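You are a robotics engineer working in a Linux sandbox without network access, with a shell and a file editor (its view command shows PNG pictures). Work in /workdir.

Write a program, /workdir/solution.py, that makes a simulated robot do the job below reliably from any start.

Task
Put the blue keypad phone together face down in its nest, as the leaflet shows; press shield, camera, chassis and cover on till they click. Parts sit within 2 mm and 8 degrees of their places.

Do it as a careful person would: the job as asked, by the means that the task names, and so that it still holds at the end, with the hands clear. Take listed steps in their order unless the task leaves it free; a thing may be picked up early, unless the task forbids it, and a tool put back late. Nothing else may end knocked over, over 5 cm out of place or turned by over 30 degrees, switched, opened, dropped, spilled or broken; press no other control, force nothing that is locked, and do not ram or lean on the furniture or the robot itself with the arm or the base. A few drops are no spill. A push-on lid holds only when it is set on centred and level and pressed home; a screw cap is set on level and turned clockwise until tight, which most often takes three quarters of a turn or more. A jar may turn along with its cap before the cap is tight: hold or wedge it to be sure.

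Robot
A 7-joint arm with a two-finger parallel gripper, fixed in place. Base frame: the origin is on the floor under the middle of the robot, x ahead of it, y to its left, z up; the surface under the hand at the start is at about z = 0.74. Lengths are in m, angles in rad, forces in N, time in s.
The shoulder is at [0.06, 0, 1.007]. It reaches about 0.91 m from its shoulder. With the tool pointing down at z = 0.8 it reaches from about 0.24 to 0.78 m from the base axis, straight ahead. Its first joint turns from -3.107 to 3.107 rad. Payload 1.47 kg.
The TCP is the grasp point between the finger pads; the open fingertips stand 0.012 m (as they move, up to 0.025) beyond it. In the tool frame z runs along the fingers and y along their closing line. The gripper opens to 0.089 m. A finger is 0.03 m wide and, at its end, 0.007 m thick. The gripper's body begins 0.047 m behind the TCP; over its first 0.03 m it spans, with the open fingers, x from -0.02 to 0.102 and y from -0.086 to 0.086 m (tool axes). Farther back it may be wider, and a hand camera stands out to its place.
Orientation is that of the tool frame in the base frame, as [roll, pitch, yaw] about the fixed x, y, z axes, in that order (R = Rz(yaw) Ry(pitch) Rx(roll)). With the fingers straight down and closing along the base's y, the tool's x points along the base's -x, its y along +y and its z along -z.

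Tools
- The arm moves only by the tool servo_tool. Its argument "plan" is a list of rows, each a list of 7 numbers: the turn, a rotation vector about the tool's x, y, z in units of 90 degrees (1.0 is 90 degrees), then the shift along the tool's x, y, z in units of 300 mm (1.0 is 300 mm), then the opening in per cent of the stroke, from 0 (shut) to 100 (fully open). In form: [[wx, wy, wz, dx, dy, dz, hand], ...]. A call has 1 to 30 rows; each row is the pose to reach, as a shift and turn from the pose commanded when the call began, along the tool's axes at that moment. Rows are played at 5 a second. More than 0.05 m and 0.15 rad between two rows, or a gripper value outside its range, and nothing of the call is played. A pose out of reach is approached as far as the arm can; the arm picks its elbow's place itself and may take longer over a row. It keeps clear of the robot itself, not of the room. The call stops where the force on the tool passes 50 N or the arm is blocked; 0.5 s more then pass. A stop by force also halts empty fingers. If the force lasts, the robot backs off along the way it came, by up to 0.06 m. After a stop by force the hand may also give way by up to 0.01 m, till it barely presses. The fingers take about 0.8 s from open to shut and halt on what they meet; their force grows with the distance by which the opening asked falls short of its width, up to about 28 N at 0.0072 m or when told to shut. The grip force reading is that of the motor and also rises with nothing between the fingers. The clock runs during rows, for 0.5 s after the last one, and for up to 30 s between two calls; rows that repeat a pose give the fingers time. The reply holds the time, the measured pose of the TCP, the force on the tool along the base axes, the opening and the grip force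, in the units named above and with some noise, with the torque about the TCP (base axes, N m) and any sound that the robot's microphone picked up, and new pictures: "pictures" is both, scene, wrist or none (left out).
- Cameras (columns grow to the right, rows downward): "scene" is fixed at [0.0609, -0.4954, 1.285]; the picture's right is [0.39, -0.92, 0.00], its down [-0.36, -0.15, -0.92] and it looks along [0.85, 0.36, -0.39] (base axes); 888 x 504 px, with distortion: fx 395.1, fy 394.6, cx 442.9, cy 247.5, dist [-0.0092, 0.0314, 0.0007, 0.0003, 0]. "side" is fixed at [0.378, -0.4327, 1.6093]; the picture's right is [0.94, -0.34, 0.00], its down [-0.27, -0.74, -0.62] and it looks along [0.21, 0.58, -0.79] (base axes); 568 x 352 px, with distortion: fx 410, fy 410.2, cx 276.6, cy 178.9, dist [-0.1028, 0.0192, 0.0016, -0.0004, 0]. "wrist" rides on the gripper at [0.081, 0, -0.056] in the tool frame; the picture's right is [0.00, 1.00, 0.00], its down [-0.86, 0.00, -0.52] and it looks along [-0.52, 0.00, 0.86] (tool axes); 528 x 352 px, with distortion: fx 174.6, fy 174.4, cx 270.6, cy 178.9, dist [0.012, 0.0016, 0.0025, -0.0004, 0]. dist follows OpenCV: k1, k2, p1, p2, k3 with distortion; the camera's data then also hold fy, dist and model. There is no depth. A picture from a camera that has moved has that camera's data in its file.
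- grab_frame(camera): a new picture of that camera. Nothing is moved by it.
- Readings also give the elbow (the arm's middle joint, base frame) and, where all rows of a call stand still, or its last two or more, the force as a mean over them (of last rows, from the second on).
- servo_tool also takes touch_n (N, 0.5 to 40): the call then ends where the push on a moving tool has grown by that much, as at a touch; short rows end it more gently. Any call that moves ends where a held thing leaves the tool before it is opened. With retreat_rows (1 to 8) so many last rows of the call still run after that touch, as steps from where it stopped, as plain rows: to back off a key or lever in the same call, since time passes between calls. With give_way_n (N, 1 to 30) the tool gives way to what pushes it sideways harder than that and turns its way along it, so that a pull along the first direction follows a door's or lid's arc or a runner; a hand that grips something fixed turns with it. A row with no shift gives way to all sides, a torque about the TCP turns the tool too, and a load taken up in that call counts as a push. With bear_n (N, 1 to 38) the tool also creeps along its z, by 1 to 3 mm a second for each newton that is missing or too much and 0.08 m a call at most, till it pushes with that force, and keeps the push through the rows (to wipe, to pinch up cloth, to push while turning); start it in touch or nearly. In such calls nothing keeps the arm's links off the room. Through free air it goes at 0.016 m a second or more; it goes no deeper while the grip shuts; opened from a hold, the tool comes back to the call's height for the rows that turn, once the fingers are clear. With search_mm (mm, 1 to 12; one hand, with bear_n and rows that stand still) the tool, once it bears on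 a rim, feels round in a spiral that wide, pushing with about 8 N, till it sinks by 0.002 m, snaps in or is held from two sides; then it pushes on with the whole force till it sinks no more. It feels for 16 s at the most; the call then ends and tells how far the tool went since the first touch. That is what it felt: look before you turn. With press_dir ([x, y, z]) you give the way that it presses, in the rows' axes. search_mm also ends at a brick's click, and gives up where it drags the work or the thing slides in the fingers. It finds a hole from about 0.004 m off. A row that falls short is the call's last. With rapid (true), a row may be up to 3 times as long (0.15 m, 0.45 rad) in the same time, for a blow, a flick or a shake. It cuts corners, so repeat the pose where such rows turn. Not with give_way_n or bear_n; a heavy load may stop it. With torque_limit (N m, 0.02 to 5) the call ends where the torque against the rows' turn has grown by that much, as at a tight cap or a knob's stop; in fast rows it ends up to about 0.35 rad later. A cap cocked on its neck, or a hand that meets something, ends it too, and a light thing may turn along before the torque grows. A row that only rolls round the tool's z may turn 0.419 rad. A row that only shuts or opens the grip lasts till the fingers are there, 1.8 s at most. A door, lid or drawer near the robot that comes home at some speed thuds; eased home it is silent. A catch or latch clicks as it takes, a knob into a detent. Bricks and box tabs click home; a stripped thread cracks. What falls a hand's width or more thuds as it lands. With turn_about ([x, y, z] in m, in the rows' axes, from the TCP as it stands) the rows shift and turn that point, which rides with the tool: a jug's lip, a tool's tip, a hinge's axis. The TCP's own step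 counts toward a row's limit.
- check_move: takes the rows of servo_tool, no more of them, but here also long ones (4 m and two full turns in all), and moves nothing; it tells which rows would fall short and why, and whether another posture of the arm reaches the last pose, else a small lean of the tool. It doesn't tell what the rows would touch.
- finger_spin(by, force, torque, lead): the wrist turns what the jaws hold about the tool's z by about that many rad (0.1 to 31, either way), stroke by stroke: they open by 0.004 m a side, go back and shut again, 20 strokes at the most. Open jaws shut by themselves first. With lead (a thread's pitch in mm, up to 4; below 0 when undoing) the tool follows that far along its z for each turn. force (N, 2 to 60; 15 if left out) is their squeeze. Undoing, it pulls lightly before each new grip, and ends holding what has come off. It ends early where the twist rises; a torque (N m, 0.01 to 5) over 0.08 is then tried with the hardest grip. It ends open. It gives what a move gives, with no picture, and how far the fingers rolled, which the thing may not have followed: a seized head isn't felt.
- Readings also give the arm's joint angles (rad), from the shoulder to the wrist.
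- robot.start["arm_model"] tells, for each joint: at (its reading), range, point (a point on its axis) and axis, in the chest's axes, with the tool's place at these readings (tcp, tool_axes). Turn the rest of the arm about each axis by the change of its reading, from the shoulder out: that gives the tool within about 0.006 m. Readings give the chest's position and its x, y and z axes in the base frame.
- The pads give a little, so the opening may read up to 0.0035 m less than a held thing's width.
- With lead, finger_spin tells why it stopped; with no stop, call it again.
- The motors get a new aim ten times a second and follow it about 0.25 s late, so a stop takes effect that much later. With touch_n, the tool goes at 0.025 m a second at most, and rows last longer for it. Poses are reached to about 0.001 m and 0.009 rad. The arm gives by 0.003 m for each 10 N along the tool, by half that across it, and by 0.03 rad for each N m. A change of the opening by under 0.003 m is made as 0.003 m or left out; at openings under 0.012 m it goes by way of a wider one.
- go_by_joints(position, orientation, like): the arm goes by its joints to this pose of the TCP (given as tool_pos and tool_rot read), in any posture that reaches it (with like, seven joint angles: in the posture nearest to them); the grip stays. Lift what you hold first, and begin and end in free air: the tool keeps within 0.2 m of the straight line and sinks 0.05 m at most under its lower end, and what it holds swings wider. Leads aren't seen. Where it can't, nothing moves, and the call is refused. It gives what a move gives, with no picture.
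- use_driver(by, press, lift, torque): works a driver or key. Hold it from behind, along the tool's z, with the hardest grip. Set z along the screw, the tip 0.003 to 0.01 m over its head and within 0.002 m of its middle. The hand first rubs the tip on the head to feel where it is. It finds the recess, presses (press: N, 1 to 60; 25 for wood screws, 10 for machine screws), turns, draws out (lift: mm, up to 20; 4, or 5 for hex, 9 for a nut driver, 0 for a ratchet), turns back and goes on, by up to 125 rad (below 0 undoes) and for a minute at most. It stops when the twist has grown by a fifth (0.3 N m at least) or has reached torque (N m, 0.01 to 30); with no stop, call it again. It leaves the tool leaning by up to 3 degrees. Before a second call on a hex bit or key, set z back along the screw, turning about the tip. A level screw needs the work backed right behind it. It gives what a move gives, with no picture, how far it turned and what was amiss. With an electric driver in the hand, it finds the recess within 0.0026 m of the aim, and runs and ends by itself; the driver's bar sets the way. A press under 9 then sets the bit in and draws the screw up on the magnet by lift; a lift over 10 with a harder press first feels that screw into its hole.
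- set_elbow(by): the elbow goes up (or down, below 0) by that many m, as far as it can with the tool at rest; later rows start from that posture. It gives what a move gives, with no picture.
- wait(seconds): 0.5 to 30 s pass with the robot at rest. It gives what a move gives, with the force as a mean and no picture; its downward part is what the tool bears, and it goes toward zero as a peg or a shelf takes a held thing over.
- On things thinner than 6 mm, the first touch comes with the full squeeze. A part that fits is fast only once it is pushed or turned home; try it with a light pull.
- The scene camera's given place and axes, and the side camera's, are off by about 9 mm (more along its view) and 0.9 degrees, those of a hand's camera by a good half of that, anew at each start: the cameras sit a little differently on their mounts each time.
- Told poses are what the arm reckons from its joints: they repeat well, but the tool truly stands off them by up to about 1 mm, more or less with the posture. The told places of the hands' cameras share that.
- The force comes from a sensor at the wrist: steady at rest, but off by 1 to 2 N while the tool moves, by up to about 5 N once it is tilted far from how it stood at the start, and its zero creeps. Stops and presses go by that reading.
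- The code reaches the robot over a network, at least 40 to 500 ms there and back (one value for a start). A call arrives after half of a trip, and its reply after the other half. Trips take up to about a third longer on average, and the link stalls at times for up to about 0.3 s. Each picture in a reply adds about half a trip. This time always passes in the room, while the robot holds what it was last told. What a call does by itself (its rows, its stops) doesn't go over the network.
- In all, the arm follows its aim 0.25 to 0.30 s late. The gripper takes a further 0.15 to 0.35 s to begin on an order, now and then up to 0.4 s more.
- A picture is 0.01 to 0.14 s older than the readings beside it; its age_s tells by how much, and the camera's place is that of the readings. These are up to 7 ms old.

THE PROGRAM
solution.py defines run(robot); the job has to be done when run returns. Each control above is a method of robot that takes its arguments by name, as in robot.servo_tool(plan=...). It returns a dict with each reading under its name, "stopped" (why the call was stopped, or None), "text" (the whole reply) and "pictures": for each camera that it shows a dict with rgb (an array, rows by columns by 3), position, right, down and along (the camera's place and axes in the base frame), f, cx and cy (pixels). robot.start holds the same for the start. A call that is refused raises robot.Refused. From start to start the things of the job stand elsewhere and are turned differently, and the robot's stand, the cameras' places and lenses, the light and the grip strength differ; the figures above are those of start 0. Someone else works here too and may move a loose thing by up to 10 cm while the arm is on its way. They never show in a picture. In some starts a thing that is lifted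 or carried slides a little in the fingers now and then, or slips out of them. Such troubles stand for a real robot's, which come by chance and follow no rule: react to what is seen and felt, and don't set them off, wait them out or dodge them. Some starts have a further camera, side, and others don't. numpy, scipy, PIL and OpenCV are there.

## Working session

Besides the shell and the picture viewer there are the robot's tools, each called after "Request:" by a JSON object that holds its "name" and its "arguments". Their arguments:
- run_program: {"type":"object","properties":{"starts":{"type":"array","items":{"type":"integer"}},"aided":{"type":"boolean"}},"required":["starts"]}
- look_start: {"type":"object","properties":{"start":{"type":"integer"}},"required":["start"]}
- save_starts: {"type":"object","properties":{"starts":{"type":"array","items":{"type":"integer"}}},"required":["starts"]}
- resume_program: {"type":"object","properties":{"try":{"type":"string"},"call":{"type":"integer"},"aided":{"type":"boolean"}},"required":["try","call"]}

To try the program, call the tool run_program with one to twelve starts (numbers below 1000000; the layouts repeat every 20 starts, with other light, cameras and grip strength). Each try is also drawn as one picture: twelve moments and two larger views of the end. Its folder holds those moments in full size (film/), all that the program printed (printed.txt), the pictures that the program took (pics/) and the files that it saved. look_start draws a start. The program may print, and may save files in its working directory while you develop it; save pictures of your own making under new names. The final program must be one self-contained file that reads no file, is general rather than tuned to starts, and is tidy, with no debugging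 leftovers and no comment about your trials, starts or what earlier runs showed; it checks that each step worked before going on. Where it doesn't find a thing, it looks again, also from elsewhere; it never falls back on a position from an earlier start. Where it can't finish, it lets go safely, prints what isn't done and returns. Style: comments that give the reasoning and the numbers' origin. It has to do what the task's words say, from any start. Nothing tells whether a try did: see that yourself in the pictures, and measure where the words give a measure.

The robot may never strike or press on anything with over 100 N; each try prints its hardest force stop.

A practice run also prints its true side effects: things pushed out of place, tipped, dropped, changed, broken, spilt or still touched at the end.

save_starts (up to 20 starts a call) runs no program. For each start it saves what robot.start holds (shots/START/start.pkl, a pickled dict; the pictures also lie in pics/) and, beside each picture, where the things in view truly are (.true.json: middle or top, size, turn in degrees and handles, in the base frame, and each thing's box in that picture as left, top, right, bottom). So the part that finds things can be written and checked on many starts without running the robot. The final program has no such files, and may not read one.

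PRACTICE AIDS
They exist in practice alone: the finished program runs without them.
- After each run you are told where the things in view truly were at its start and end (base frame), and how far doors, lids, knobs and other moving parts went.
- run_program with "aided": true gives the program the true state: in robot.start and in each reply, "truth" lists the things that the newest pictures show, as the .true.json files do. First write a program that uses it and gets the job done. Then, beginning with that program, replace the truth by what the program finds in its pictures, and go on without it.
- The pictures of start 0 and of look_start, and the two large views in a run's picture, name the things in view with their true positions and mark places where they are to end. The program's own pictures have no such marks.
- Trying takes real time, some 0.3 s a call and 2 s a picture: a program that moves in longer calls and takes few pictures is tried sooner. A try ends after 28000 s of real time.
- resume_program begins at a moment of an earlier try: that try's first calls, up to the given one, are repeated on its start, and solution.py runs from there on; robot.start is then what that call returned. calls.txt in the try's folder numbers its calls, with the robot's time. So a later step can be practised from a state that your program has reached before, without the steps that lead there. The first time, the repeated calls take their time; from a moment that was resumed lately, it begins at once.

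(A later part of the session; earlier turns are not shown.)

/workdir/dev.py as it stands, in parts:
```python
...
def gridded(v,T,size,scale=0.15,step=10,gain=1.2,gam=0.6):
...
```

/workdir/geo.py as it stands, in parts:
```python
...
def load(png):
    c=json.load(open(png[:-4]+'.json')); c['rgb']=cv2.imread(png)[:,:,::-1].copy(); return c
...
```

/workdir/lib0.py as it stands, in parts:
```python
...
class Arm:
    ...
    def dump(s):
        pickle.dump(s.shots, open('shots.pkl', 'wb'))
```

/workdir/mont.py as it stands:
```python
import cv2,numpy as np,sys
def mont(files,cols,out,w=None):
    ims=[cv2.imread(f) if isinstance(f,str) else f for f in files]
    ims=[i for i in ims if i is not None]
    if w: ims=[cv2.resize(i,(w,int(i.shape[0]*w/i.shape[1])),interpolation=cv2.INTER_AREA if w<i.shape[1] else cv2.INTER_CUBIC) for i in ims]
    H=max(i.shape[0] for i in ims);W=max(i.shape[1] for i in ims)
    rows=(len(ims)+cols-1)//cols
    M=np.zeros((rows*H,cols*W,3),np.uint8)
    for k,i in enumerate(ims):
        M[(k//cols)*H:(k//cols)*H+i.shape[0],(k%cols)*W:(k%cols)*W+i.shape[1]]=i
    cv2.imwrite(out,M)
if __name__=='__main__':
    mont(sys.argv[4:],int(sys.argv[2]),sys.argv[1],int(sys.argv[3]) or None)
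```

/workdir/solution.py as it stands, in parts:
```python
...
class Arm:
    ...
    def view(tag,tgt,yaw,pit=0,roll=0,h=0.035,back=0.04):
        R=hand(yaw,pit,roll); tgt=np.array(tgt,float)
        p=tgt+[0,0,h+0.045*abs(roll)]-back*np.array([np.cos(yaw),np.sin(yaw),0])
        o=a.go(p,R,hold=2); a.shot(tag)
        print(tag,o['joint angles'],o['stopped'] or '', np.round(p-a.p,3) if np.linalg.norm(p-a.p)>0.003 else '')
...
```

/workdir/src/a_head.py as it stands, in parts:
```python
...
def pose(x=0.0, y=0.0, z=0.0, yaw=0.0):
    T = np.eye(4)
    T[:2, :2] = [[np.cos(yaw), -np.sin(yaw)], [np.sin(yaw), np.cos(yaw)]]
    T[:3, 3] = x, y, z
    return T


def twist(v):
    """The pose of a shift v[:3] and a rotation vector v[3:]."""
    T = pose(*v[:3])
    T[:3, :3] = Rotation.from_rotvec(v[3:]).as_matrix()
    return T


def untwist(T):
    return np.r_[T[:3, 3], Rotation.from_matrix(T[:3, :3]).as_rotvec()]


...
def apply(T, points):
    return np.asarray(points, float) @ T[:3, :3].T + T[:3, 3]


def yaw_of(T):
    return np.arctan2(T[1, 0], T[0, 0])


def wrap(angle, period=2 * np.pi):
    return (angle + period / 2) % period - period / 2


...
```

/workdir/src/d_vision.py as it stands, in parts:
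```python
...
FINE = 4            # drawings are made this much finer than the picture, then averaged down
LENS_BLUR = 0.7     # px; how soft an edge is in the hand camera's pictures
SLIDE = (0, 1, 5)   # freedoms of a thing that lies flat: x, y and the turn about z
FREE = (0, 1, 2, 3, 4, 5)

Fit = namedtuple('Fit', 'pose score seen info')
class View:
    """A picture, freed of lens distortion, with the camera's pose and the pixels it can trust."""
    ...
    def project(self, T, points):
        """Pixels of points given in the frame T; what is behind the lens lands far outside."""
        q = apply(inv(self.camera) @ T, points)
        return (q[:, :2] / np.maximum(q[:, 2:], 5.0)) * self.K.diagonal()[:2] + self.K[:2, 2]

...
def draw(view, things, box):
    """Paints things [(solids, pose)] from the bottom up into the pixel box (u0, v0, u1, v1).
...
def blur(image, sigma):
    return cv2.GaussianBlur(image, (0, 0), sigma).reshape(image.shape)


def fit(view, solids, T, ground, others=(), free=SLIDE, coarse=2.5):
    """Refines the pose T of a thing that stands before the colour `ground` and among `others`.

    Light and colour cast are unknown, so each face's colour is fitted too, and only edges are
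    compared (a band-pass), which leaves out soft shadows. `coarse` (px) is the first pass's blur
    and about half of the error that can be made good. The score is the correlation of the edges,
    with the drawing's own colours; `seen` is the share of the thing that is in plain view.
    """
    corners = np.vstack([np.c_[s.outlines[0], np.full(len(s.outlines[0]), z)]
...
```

View /workdir/v/a.png

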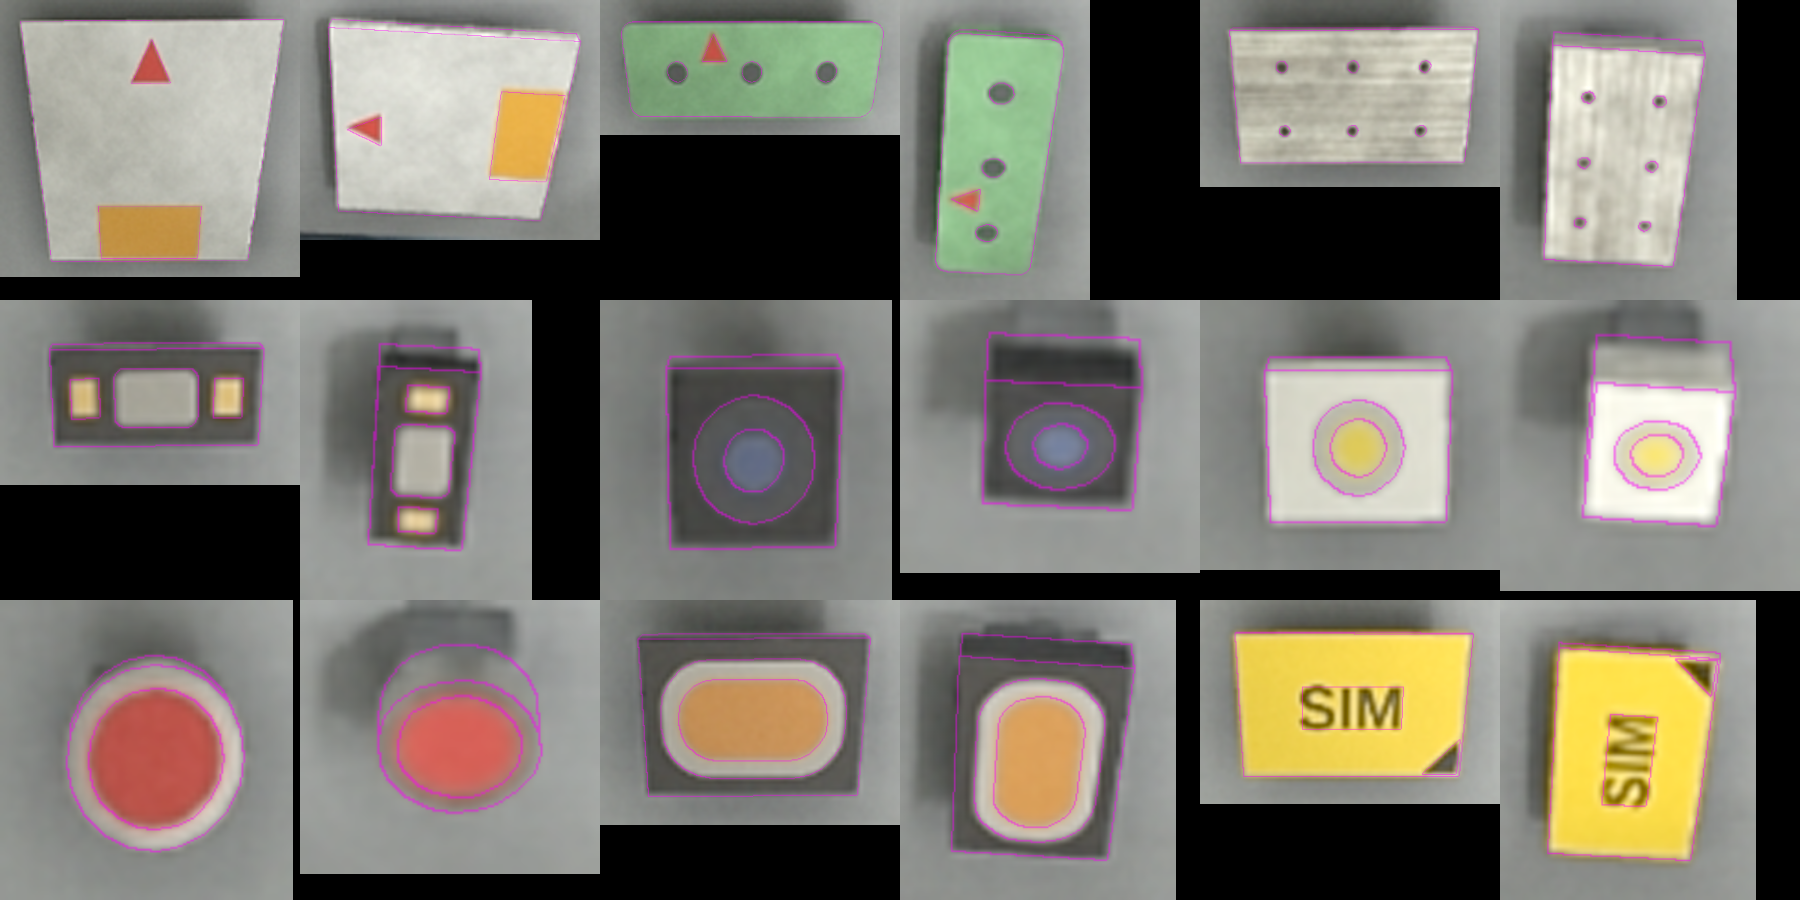

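```bash
cd /workdir && cp src/d_vision.py old_vision.py && python - <<'EOF'
s=open('src/d_vision.py').read()
head=s[:s.index('def fit(')]
head=head.replace('''SLIDE = (0, 1, 5)   # freedoms of a thing that lies flat: x, y and the turn about z
FREE = (0, 1, 2, 3, 4, 5)
''','''
# How far a fit may stray from its first guess (mm and rad, along the thing's own axes).
FLAT = (10, 10, 0.01, 1e-4, 1e-4, 0.3)      # lies level at a known height
LEVEL = (10, 10, 10, 1e-4, 1e-4, 0.3)       # lies level
FREE = (10, 10, 10, 0.2, 0.2, 0.3)
''')
body='''def corners_of(solids):
    return np.vstack([np.c_[s.outlines[0], np.full(len(s.outlines[0]), z)]
                      for s in solids for z in (s.z0, s.z1)])


def compare(view, solids, T, ground, others, sigma):
    """Compares a picture with the drawing of a thing before the colour `ground`, among `others`.

    Light and colour cast are unknown, so each face's colour is fitted, and only edges are compared
    (a band-pass at `sigma` px), which leaves out soft shadows. Gives the normal equations for a
    better pose, the edges' correlation under the drawing's own colours, and the share in view.
    """
    corners = corners_of(solids)
    uv = view.project(T, corners)
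    size, margin = view.clear.shape[::-1], int(3 * sigma + 5)
    u0, v0 = np.clip(uv.min(0) - margin, 0, size).astype(int)
    u1, v1 = np.clip(uv.max(0) + margin, 0, size).astype(int)
    unseen = np.zeros((6, 6)), np.zeros(6), 0.0, 0.0
    if min(u1 - u0, v1 - v0) < 2 * margin:
        return unseen
    fine, faces = draw(view, [(solids, T), *others], (u0, v0, u1, v1))

    def share(numbers):
        table = np.zeros(256, np.uint8)
        table[numbers] = 255
        small = cv2.resize(cv2.LUT(fine, table), (u1 - u0, v1 - v0), interpolation=cv2.INTER_AREA)
        return small.astype(np.float32) / 255

    paints = {ground: [0]}
    for n, (_, colour, _) in enumerate(faces, 1):
        paints.setdefault(colour, []).append(n)
    own = share([n for n, face in enumerate(faces, 1) if face[0] == 0]) > 0
    clear = view.clear[v0:v1, u0:u1].astype(np.float32)
    reach = 2 * int(1.5 * sigma + 2) + 1
    near = (cv2.dilate(own.astype(np.uint8), np.ones((reach, reach))) > 0) & (clear > 0)
    if near.sum() < 40:
        return unseen
    weights = [blur(clear, s)[..., None] + 1e-4 for s in (sigma, 2 * sigma + 1.5)]

    def edges(image):
        image = image * clear[..., None]
        return blur(image, sigma) / weights[0] - blur(image, 2 * sigma + 1.5) / weights[1]

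    picture = view.rgb[v0:v1, u0:u1]
    shares = blur(np.dstack([share(numbers) for numbers in paints.values()]), LENS_BLUR)
    drawn = np.array(list(paints), np.float32)
    drawn *= picture[near].mean(0) / (shares[near] @ drawn).mean(0)
    basis = edges(shares)
    A, b = basis[near], edges(picture)[near]
    expected = A @ drawn
    colours = drawn + np.linalg.solve(A.T @ A + 0.1 / sigma * np.eye(len(drawn)), A.T @ (b - expected))
    model = basis @ colours.astype(np.float32)
    error = b - model[near]

    # How each pixel's point on the thing moves in the picture with each of the six freedoms.
    heights = np.full(256, -99, np.float32)
    heights[1:len(faces) + 1] = [z if i == 0 else -99 for i, _, z in faces]
    height = heights[fine[FINE // 2::FINE, FINE // 2::FINE]]
    height = np.maximum(cv2.dilate(height, np.ones((3, 3))), corners[:, 2].min())[near]
    v, u = np.nonzero(near)
    rays = np.c_[u + u0, v + v0, np.ones(len(u))] @ inv(view.K).T
    eye = inv(T) @ view.camera
    depth = (height - eye[2, 3]) / (rays @ eye[2, :3])
    points = apply(eye, rays * depth[:, None])
    du, dv = (np.gradient(model, axis=k)[near] * view.K[1 - k, 1 - k] for k in (1, 0))
    slope = np.stack([du, dv, -du * rays[:, :1] - dv * rays[:, 1:2]], -1) @ eye[:3, :3].T
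    slope /= -depth[:, None, None]
    J = np.concatenate([slope, np.cross(points[:, None], slope)], -1).reshape(-1, 6)

    # Large errors are edges that the drawing lacks, and count less. Neighbouring pixels and the
    # three colours share their errors, about ten to one.
    miss = np.linalg.norm(error, axis=1)
    trust = np.repeat(1 / (1 + (miss / (4 * np.median(miss) + 1e-3)) ** 2), 3)
    trust /= 10 * np.mean(miss ** 2) + 1e-3
    score = (expected * b).sum() / np.sqrt((expected ** 2).sum() * (b ** 2).sum() + 1e-9)
    hull = cv2.convexHull((uv - (u0, v0)).astype(np.float32))
    inside = cv2.fillConvexPoly(np.zeros_like(clear), hull.astype(np.int32), 1)
    seen = min(1.0, (inside * clear).sum() / cv2.contourArea(hull))
    return J.T @ (J * trust[:, None]), J.T @ (trust * error.ravel()), float(score), float(seen)


def fit(views, solids, guess, ground, others=(), spread=FLAT, coarse=2.5):
    """Refines a pose in all views at once; makes good an error of about twice `coarse` px."""
    T, prior = guess, np.diag(1 / np.square(spread))
    for sigma in [s for s in (4.0, 4.0, 2.5, 2.5, 1.5, 1.5) if s <= coarse] + [0.7] * 4:
        H, g, scores, seen = zip(*(compare(view, solids, T, ground, others, sigma) for view in views))
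        T = T @ twist(np.linalg.solve(sum(H) + prior, sum(g) + prior @ untwist(inv(T) @ guess)))
    return Fit(T, np.dot(scores, seen) / (sum(seen) + 1e-9), max(seen), sum(H))


def search(view, solids, ground, around, radius, turn=np.pi, count=3):
    """The likeliest poses of a thing within `radius` mm and `turn` rad of the pose `around`.

    The thing's plan is slid over the picture's plan, both in the logarithm of brightness: there
    light and colour cast drop out, and the contrast of an edge can be matched too.
    """
    corners = corners_of(solids)
    half, top = np.linalg.norm(corners[:, :2], axis=1).max(), max(s.z1 for s in solids)
    scale = max(half / 22, 0.7)
    n = int(half / scale) + 4
    side = 2 * (n + int(radius / scale)) + 1
    plan, valid = view.plan(around @ pose(z=top), (side * scale,) * 2, scale / 2)
    plan, valid = (cv2.resize(a.astype(np.float32), (side, side), interpolation=cv2.INTER_AREA)
                   for a in (plan, valid))
    if not valid.any():
        return []

    def edges(image, weight):
        image = np.log(np.maximum(image, 0) + 0.1 * image[weight > 0].mean()) * weight[..., None]
        sharp, soft = (blur(image, s) / (blur(weight, s)[..., None] + 1e-4) for s in (1, 3))
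        band = (sharp - soft) * weight[..., None]
        return band - 0.5 * band.mean(2, keepdims=True)     # shadows change brightness, not hue

    plan = edges(plan, valid)
    energy = np.square(plan).sum(2)
    found = []
    for yaw in np.linspace(-turn, turn, 2 * int(turn * half / scale / 3) + 1) if turn else [0.0]:
        image = np.full(((2 * n + 1) * FINE,) * 2 + (3,), ground, np.float32)
        for s in sorted(solids, key=lambda s: s.z1):
            outlines = [(o @ pose(yaw=yaw)[:2, :2].T * (1, -1) / scale + n + 0.5) * FINE - 0.5
                        for o in s.outlines]
            cv2.fillPoly(image, [np.round(16 * o).astype(np.int32) for o in outlines], s.top, shift=4)
        image = cv2.resize(image, (2 * n + 1,) * 2, interpolation=cv2.INTER_AREA)
        area = cv2.dilate((np.abs(image - ground).sum(2) > 1).astype(np.float32), np.ones((5, 5)))
        pattern = edges(image, np.ones_like(area)) * area[..., None]
        match = 2 * cv2.matchTemplate(plan, pattern, cv2.TM_CCORR) / (
            cv2.matchTemplate(energy, area, cv2.TM_CCORR) + np.square(pattern).sum())
        for _ in range(count):
            _, best, _, (u, v) = cv2.minMaxLoc(match)
            cv2.circle(match, (u, v), n // 2, -1, -1)
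            x, y = (np.array([u, v]) + n - side // 2) * (scale, -scale)
            found.append((best, x, y, yaw))
    chosen = []
    for best, x, y, yaw in sorted(found, reverse=True):
        if all(np.hypot(x - a, y - b) > half / 2 or abs(wrap(yaw - c)) > 0.6 for _, a, b, c in chosen):
            chosen.append((best, x, y, yaw))
    return [(best, around @ pose(x, y, 0, yaw)) for best, x, y, yaw in chosen[:count]]
'''
open('src/d_vision.py','w').write(head+body)
EOF
cat >> dev.py <<'EOF'
NAMES={'shell':'blue front shell','number pad':'white number pad','menu pad':'green menu pad','screen':'small screen module','earpiece':'black earpiece','board':'long green board','camera':'square camera','shield':'steel board shield','motor':'coin motor','torch':'white torch module','SIM':'yellow sim card','speaker':'ringer speaker','chassis':'rear chassis','battery':'small grey battery','cover':'blue battery cover'}
EOF
cat survey2.py | head -20
cat > t7.py <<'EOF'
from dev import *
import json
def truth(s):
    d={}
    for f in glob.glob(f'shots/{s}/pics/*.true.json'):
        j=json.load(open(f))
        for t in (j if isinstance(j,list) else j['things']): d[t['name']]=t
    return d
for s in map(int,sys.argv[1:]):
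    st=pickle.load(open(f'shots/{s}/start.pkl','rb'));v=View(st['pictures']['wrist']);tr=truth(s)
    t=time.time();c=search(v,NEST,TABLE,pose(500,100,753),450)
    F=[fit([v],NEST,T,TABLE) for _,T in c]
    print(s,'tool',np.round(st['tool_pos'],2),'nest',[(round(a,2),round(f.score,2),int(f.pose[0,3]),int(f.pose[1,3]),int(np.degrees(yaw_of(f.pose)))) for (a,T),f in zip(c,F)],round(time.time()-t,1))
    out=[]
    for k in ('shell','board','chassis','battery','cover','number pad','screen','menu pad'):
        c=search(v,DRAWINGS[k],MAT,pose(500,100,753),450);p=1000*np.array(tr[NAMES[k]]['centre'][:2])
        out.append(k+' '+' '.join('%.2f%s'%(a,'*' if np.linalg.norm(T[:2,3]-p)<20 and abs(wrap(yaw_of(T)-np.radians(tr[NAMES[k]]['yaw'])))<.3 else '') for a,T in c))
    print('   ',' | '.join(out))
EOF
time python t7.py 0 1 2 3 4 8
```

```text
import json,glob,pickle,numpy as np
def R(a): a=np.radians(a);return np.array([[np.cos(a),-np.sin(a)],[np.sin(a),np.cos(a)]])
def truth(s):
    T={}
    for f in glob.glob(f'shots/{s}/pics/*.true.json'):
        for t in json.load(open(f))['things']: T[t['name']]=t
    return T
if __name__=='__main__':
  for s in range(20):
    T=truth(s)
    a=T['white number pad'];b=T['rear chassis']
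    o=np.array(a['centre'][:2]);o2=np.array(b['centre'][:2])
    f=lambda n,o,y:(np.round((R(-y)@(np.array(T[n]['centre'][:2])-o))*1000).astype(int).tolist(),round(T[n]['yaw']-y)) if n in T else None
    print(s,o,a['yaw'],o2,b['yaw'],'maxr %.3f'%max(np.hypot(*t['centre'][:2]) for t in T.values()))
    if s in(1,2,9,12,15,19):
      print('   ',[(n.split()[-1],f(n,o,a['yaw'])) for n in ['module rest','black earpiece','coin motor','green menu pad','ringer speaker','small screen module','square camera','steel board shield','white torch module','yellow sim card']])
      print('   ',[(n.split()[-1],f(n,o2,b['yaw'])) for n in ['housing rest','blue front shell','long green board','blue battery cover','small grey battery']])
0 tool [ 0.4  -0.3   1.07] nest [(0.48, np.float64(0.54), 631, 73, 88), (0.47, np.float64(0.56), 631, 73, -91), (0.4, np.float64(0.22), 651, -340, -87)] 0.5
    shell 0.67 0.54 0.51 | board 0.41 0.41 0.39 | chassis 0.76 0.64 0.47 | battery 0.43 0.43 0.41 | cover 0.47 0.47 0.43 | number pad 0.32* 0.31 0.28 | screen 0.45 0.39 0.34 | menu pad 0.24 0.23 0.20
1 tool [0.19 0.45 1.02] nest [(0.58, np.float64(0.81), 494, 483, -45), (0.58, np.float64(0.8), 494, 483, 134), (0.37, np.float64(0.39), 801, 527, 106)] 0.5
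    shell 0.71* 0.56 0.47 | board 0.38 0.37 0.34 | chassis 0.48 0.48 0.47 | battery 0.47 0.46 0.46 | cover 0.38 0.36 0.36 | number pad 0.34* 0.34 0.34 | screen 0.42* 0.36 0.29 | menu pad 0.26 0.24 0.24
2 tool [0.4  0.32 1.08] nest [(0.61, np.float64(0.81), 647, 91, -89), (0.61, np.float64(0.78), 648, 91, 90), (0.37, np.float64(0.28), 932, 159, 69)] 0.5
    shell 0.71* 0.55 0.54 | board 0.81* 0.54 0.38 | chassis 0.83* 0.64 0.48 | battery 0.57* 0.50 0.44 | cover 0.63* 0.45 0.36 | number pad 0.33 0.33 0.32 | screen 0.46* 0.35 0.35 | menu pad 0.22* 0.22 0.20
3 tool [ 0.44 -0.14  1.06] nest [(0.54, np.float64(0.75), 632, 88, -90), (0.54, np.float64(0.72), 632, 88, 89), (0.48, np.float64(0.36), 904, -1, 93)] 0.5
    shell 0.72* 0.56 0.55 | board 0.65* 0.44 0.41 | chassis 0.86* 0.66 0.50 | battery 0.51 0.49 0.49* | cover 0.60 0.42 0.40 | number pad 0.43* 0.43 0.27 | screen 0.46* 0.33 0.32 | menu pad 0.27* 0.22 0.18
4 tool [0.36 0.15 1.02] nest [(0.42, np.float64(0.31), 475, 415, 154), (0.4, np.float64(-0.19), 706, 204, 44), (0.4, np.float64(0.32), 475, 415, -25)] 0.5
    shell 0.48 0.48 0.47 | board 0.36 0.35 0.35 | chassis 0.49 0.48 0.45 | battery 0.44 0.42 0.42 | cover 0.31 0.30 0.30 | number pad 0.39* 0.38 0.27 | screen 0.60 0.47 0.35 | menu pad 0.30* 0.27 0.24
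8 tool [ 0.46 -0.07  0.99] nest [(0.61, np.float64(0.78), 635, -4, -90), (0.59, np.float64(0.74), 635, -4, 89), (0.39, np.float64(0.31), 894, 14, 89)] 0.5
    shell 0.80* 0.65 0.51 | board 0.62* 0.40 0.40 | chassis 0.85* 0.62 0.49 | battery 0.49 0.47 0.46 | cover 0.62* 0.47 0.44 | number pad 0.66* 0.64 0.36 | screen 0.68* 0.45 0.35 | menu pad 0.50* 0.39 0.24
real	1m39.061s
user	1m39.213s
sys	0m0.736s
```

```bash
cd /workdir && python -c "
from mont import mont
mont([f'shots/{s}/pics/000_wrist.png' for s in (0,1,2,3,4,5,6,7,9)],3,'v/a.png',640)"
```

```text
(no output)
```

View /workdir/v/a.png

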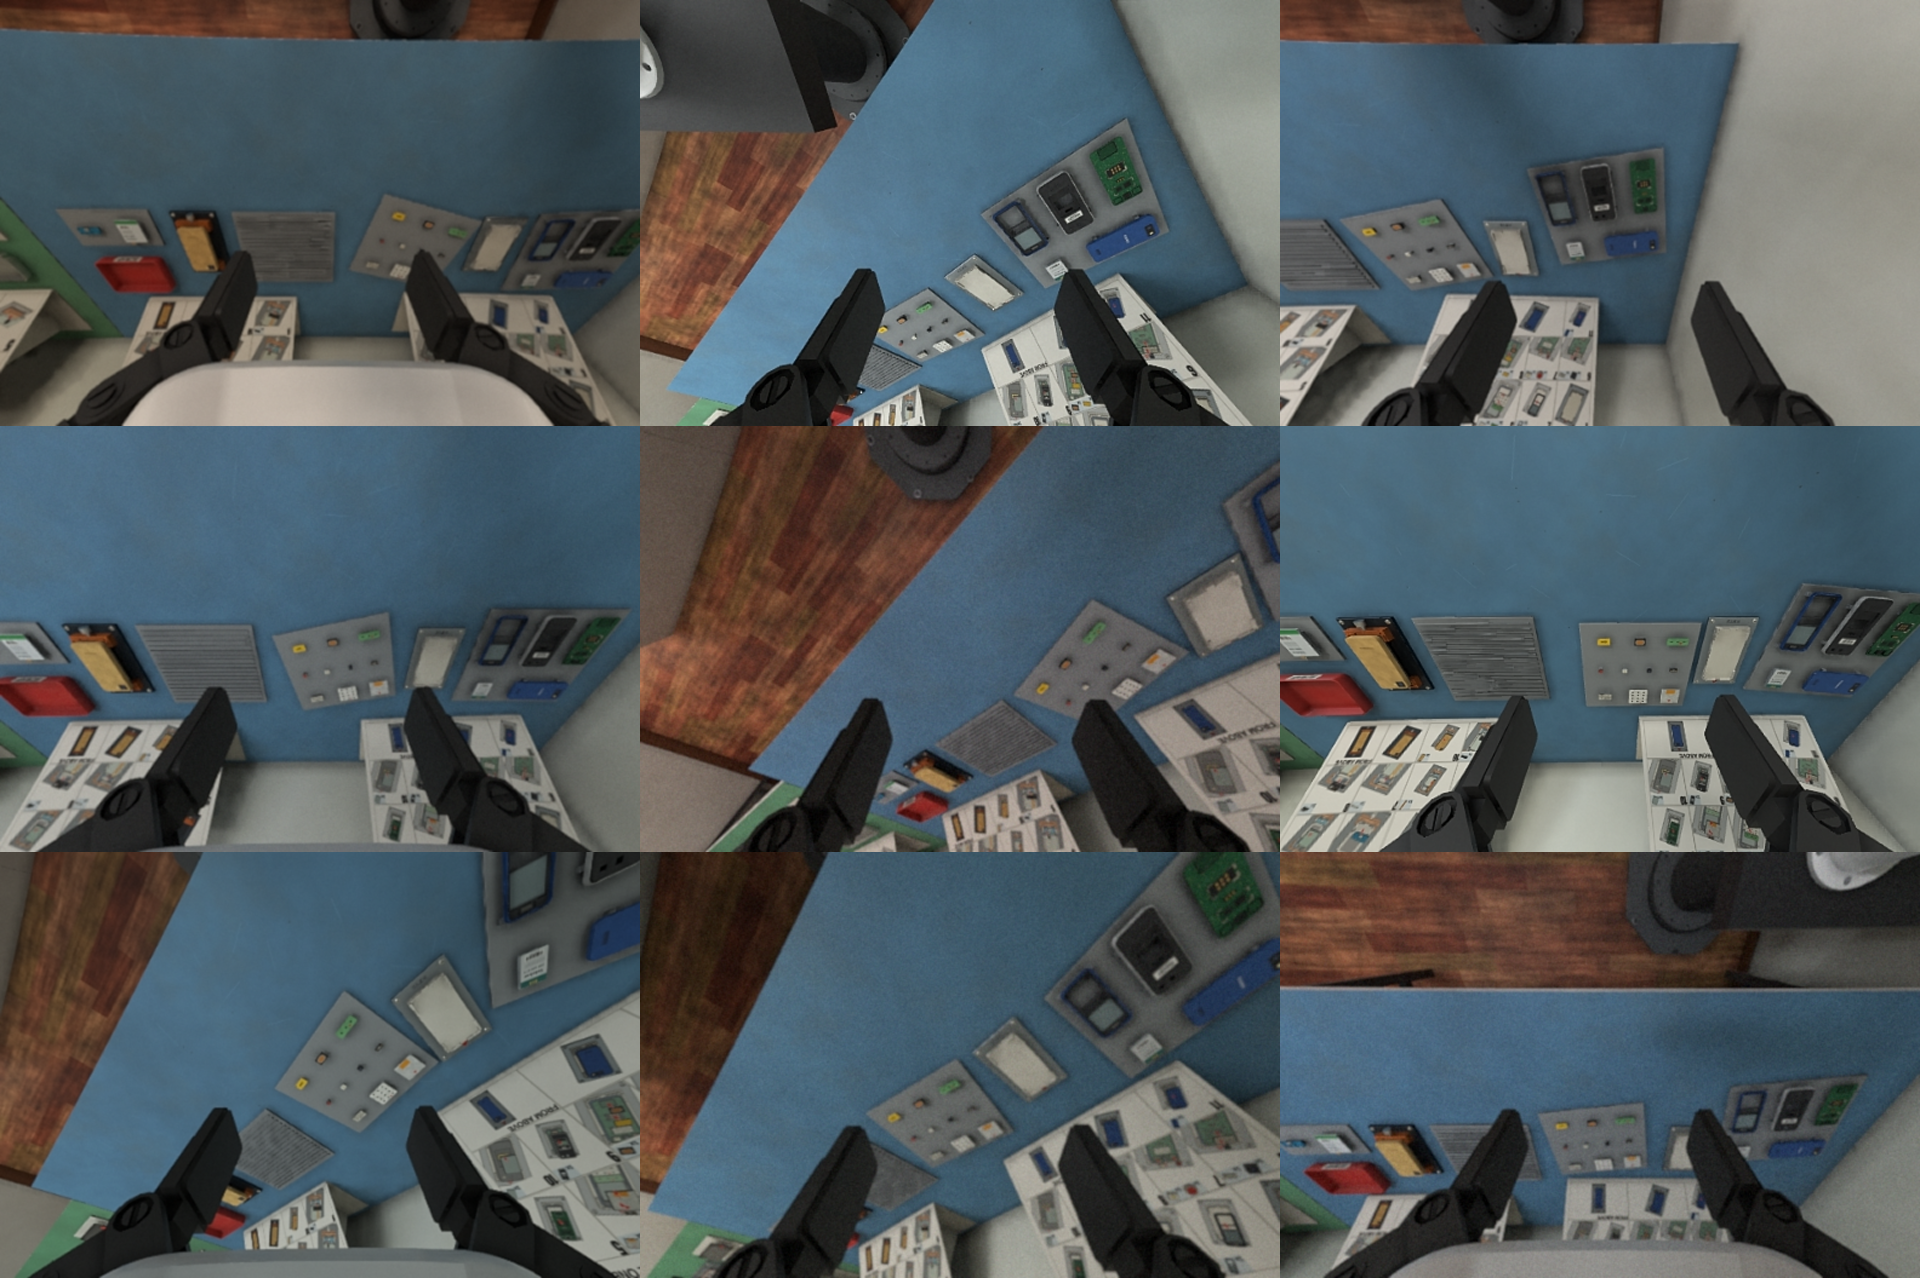

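```bash
cd /workdir && cat > t8.py <<'EOF'
from dev import *
from survey2 import truth
ims=[];N={}
for s in range(20):
    st=pickle.load(open(f'shots/{s}/start.pkl','rb'));v=View(st['pictures']['side']);tr=truth(s)
    a=1000*np.array(tr['housing rest']['centre'][:2]) if 'housing rest' in tr else None
    b=1000*np.array(tr['module rest']['centre'][:2])
    if a is None: a=1000*np.array(tr['rear chassis']['centre'][:2])
    best=None
    for cam in ('side','scene','wrist'):
        w=View(st['pictures'][cam])
        for sc,T in search(w,NEST,TABLE,pose(*((a+b)/2),753),90,count=2):
            f=fit([w],NEST,T,TABLE)
            if best is None or f.score>best.score: best=f
    T=best.pose
    if T[:2,1]@T[:2,3]<0: T=T@pose(yaw=np.pi)
    N[s]=T
    loc=lambda n:np.round(apply(inv(T),1000*np.array(tr[n]['centre']))[:2]).astype(int)
    print(s,round(best.score,2),'nest',T[:2,3].round(),round(np.degrees(yaw_of(T))+90),'board',loc('long green board'),'cover',loc('blue battery cover'),'batt',loc('small grey battery'),'screen',loc('small screen module'),'shield',loc('steel board shield'),'sim',loc('yellow sim card'))
    im=gridded(v,T@pose(-170,0,-13),(560,420),1.45,step=0)
    for x in (-450,-400,-350): cv2.line(im,(int((x+170+280)/1.45),0),(int((x+170+280)/1.45),20),(0,0,255))
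    for y in (100,150): cv2.line(im,(0,int((210-y)/1.45)),(400,int((210-y)/1.45)),(0,255,255))
    ims.append(im)
mont(ims,5,'v/a.png');pickle.dump(N,open('nests.pkl','wb'))
EOF
python t8.py
```

```text
Traceback (most recent call last):
  File "/workdir/t8.py", line 7, in <module>
    b=1000*np.array(tr['module rest']['centre'][:2])
                    ~~^^^^^^^^^^^^^^^
KeyError: 'module rest'
```

View /workdir/v/a.png

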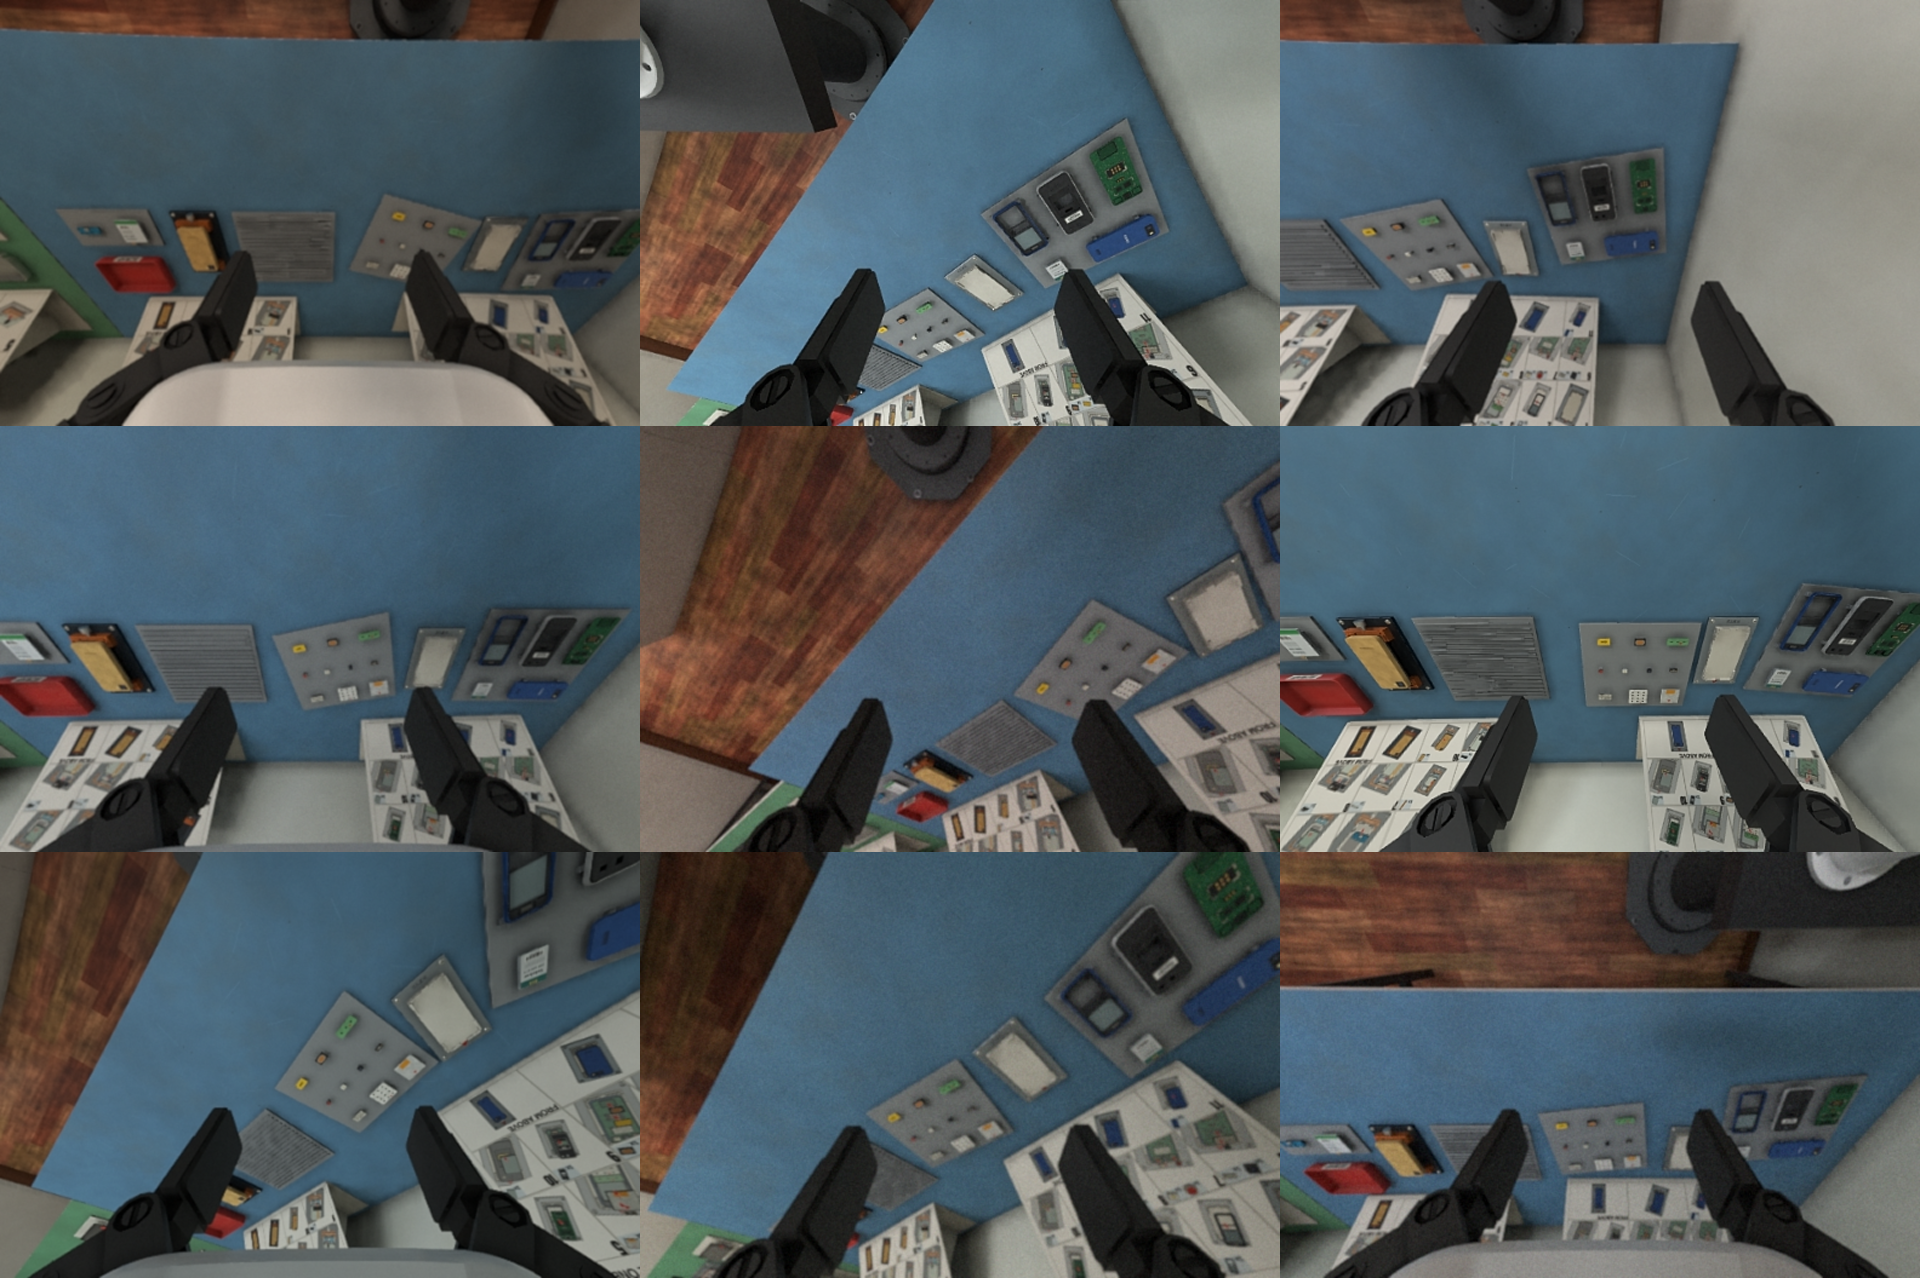

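```bash
cd /workdir && python - <<'EOF'
s=open('t8.py').read()
s=s.replace("""    a=1000*np.array(tr['housing rest']['centre'][:2]) if 'housing rest' in tr else None
    b=1000*np.array(tr['module rest']['centre'][:2])
    if a is None: a=1000*np.array(tr['rear chassis']['centre'][:2])
""","""    a=1000*np.array(tr['rear chassis']['centre'][:2]);b=1000*np.array(tr['white number pad']['centre'][:2])
""").replace("loc=lambda n:np.round(apply(inv(T),1000*np.array(tr[n]['centre']))[:2]).astype(int)","loc=lambda n:np.round(apply(inv(T),1000*np.array(tr[n]['centre']))[:2]).astype(int) if n in tr else None").replace(",90,count",",110,count")
open('t8.py','w').write(s)
EOF
python t8.py && cp v/a.png v/c.png
```

```text
0 0.75 nest [651.  98.] 0 board [-289  -51] cover [-262   84] batt [-132   94] screen [142  86] shield [288  44] sim [ 247 -100]
1 0.81 nest [495. 483.] 45 board [-334  -54] cover [-282   73] batt [-153   59] screen [156  92] shield [308  72] sim [288 -76]
2 0.81 nest [665. 126.] 0 board [-269 -191] cover [-251  -54] batt [-123  -34] screen [147  27] shield [296  57] sim [327 -90]
3 0.78 nest [645. 116.] 1 board [-281  -60] cover [-242   74] batt [-112   72] screen [131  65] shield [279  97] sim [312 -49]
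4 0.8 nest [422. 571.] 46 board [-266 -112] cover [-231   22] batt [-101   24] screen [116  10] shield [260  57] sim [306 -86]
5 0.75 nest [634.  56.] 1 board [-302  -47] cover [-249   82] batt [-120   66] screen [109 118] shield [261 116] sim [260 -34]
6 0.82 nest [452. 515.] 45 board [-332  -39] cover [-250   73] batt [-128   28] screen [96 46] shield [246  71] sim [271 -77]
7 0.74 nest [525. 443.] 45 board [-330  -27] cover [-310  110] batt [-181  126] screen [147  85] shield [295  56] sim [267 -91]
8 0.78 nest [636.  -4.] 0 board [-309  -77] cover [-260   53] batt [-131   42] screen [133  -4] shield [282 -36] sim [ 250 -182]
9 0.78 nest [644. -98.] 0 board [-281 -162] cover [-260  -25] batt [-130  -10] screen [139  28] shield [290  47] sim [ 309 -101]
10 0.83 nest [634. -51.] 0 board [-292 -110] cover [-272   27] batt [-143   45] screen [162  48] shield [312  22] sim [ 285 -126]
11 0.75 nest [652. -40.] 1 board [-301 -128] cover [-253    1] batt [-124   -9] screen [113  -6] shield [264   1] sim [ 271 -149]
12 0.79 nest [423. 561.] 45 board [-333 -131] cover [-312    5] batt [-183   22] screen [166  28] shield [311 -19] sim [ 265 -161]
13 0.75 nest [649.   6.] 1 board [-301  -36] cover [-256   95] batt [-126   88] screen [167  -2] shield [313 -44] sim [ 272 -188]
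14 0.76 nest [634.   0.] 0 board [-324  -83] cover [-264   41] batt [-136   18] screen [102  30] shield [248  73] sim [290 -71]
15 0.72 nest [520. 437.] 44 board [-333  -14] cover [-302  120] batt [-173  126] screen [143  36] shield [295  53] sim [310 -97]
16 0.78 nest [443. 517.] 45 board [-326  -55] cover [-298   81] batt [-169   91] screen [154   9] shield [301 -29] sim [ 264 -173]
17 0.8 nest [524. 442.] 44 board [-317 -138] cover [-316    0] batt [-191   36] screen [136  42] shield [287  59] sim [304 -89]
18 0.71 nest [638.  60.] -1 board [-263  -48] cover [-221   84] batt [-91  80] screen [112  24] shield [258  65] sim [299 -79]
19 0.78 nest [496. 558.] 45 board [-324 -126] cover [-252   -8] batt [-127  -41] screen [118 -15] shield [270 -13] sim [ 271 -163]
```

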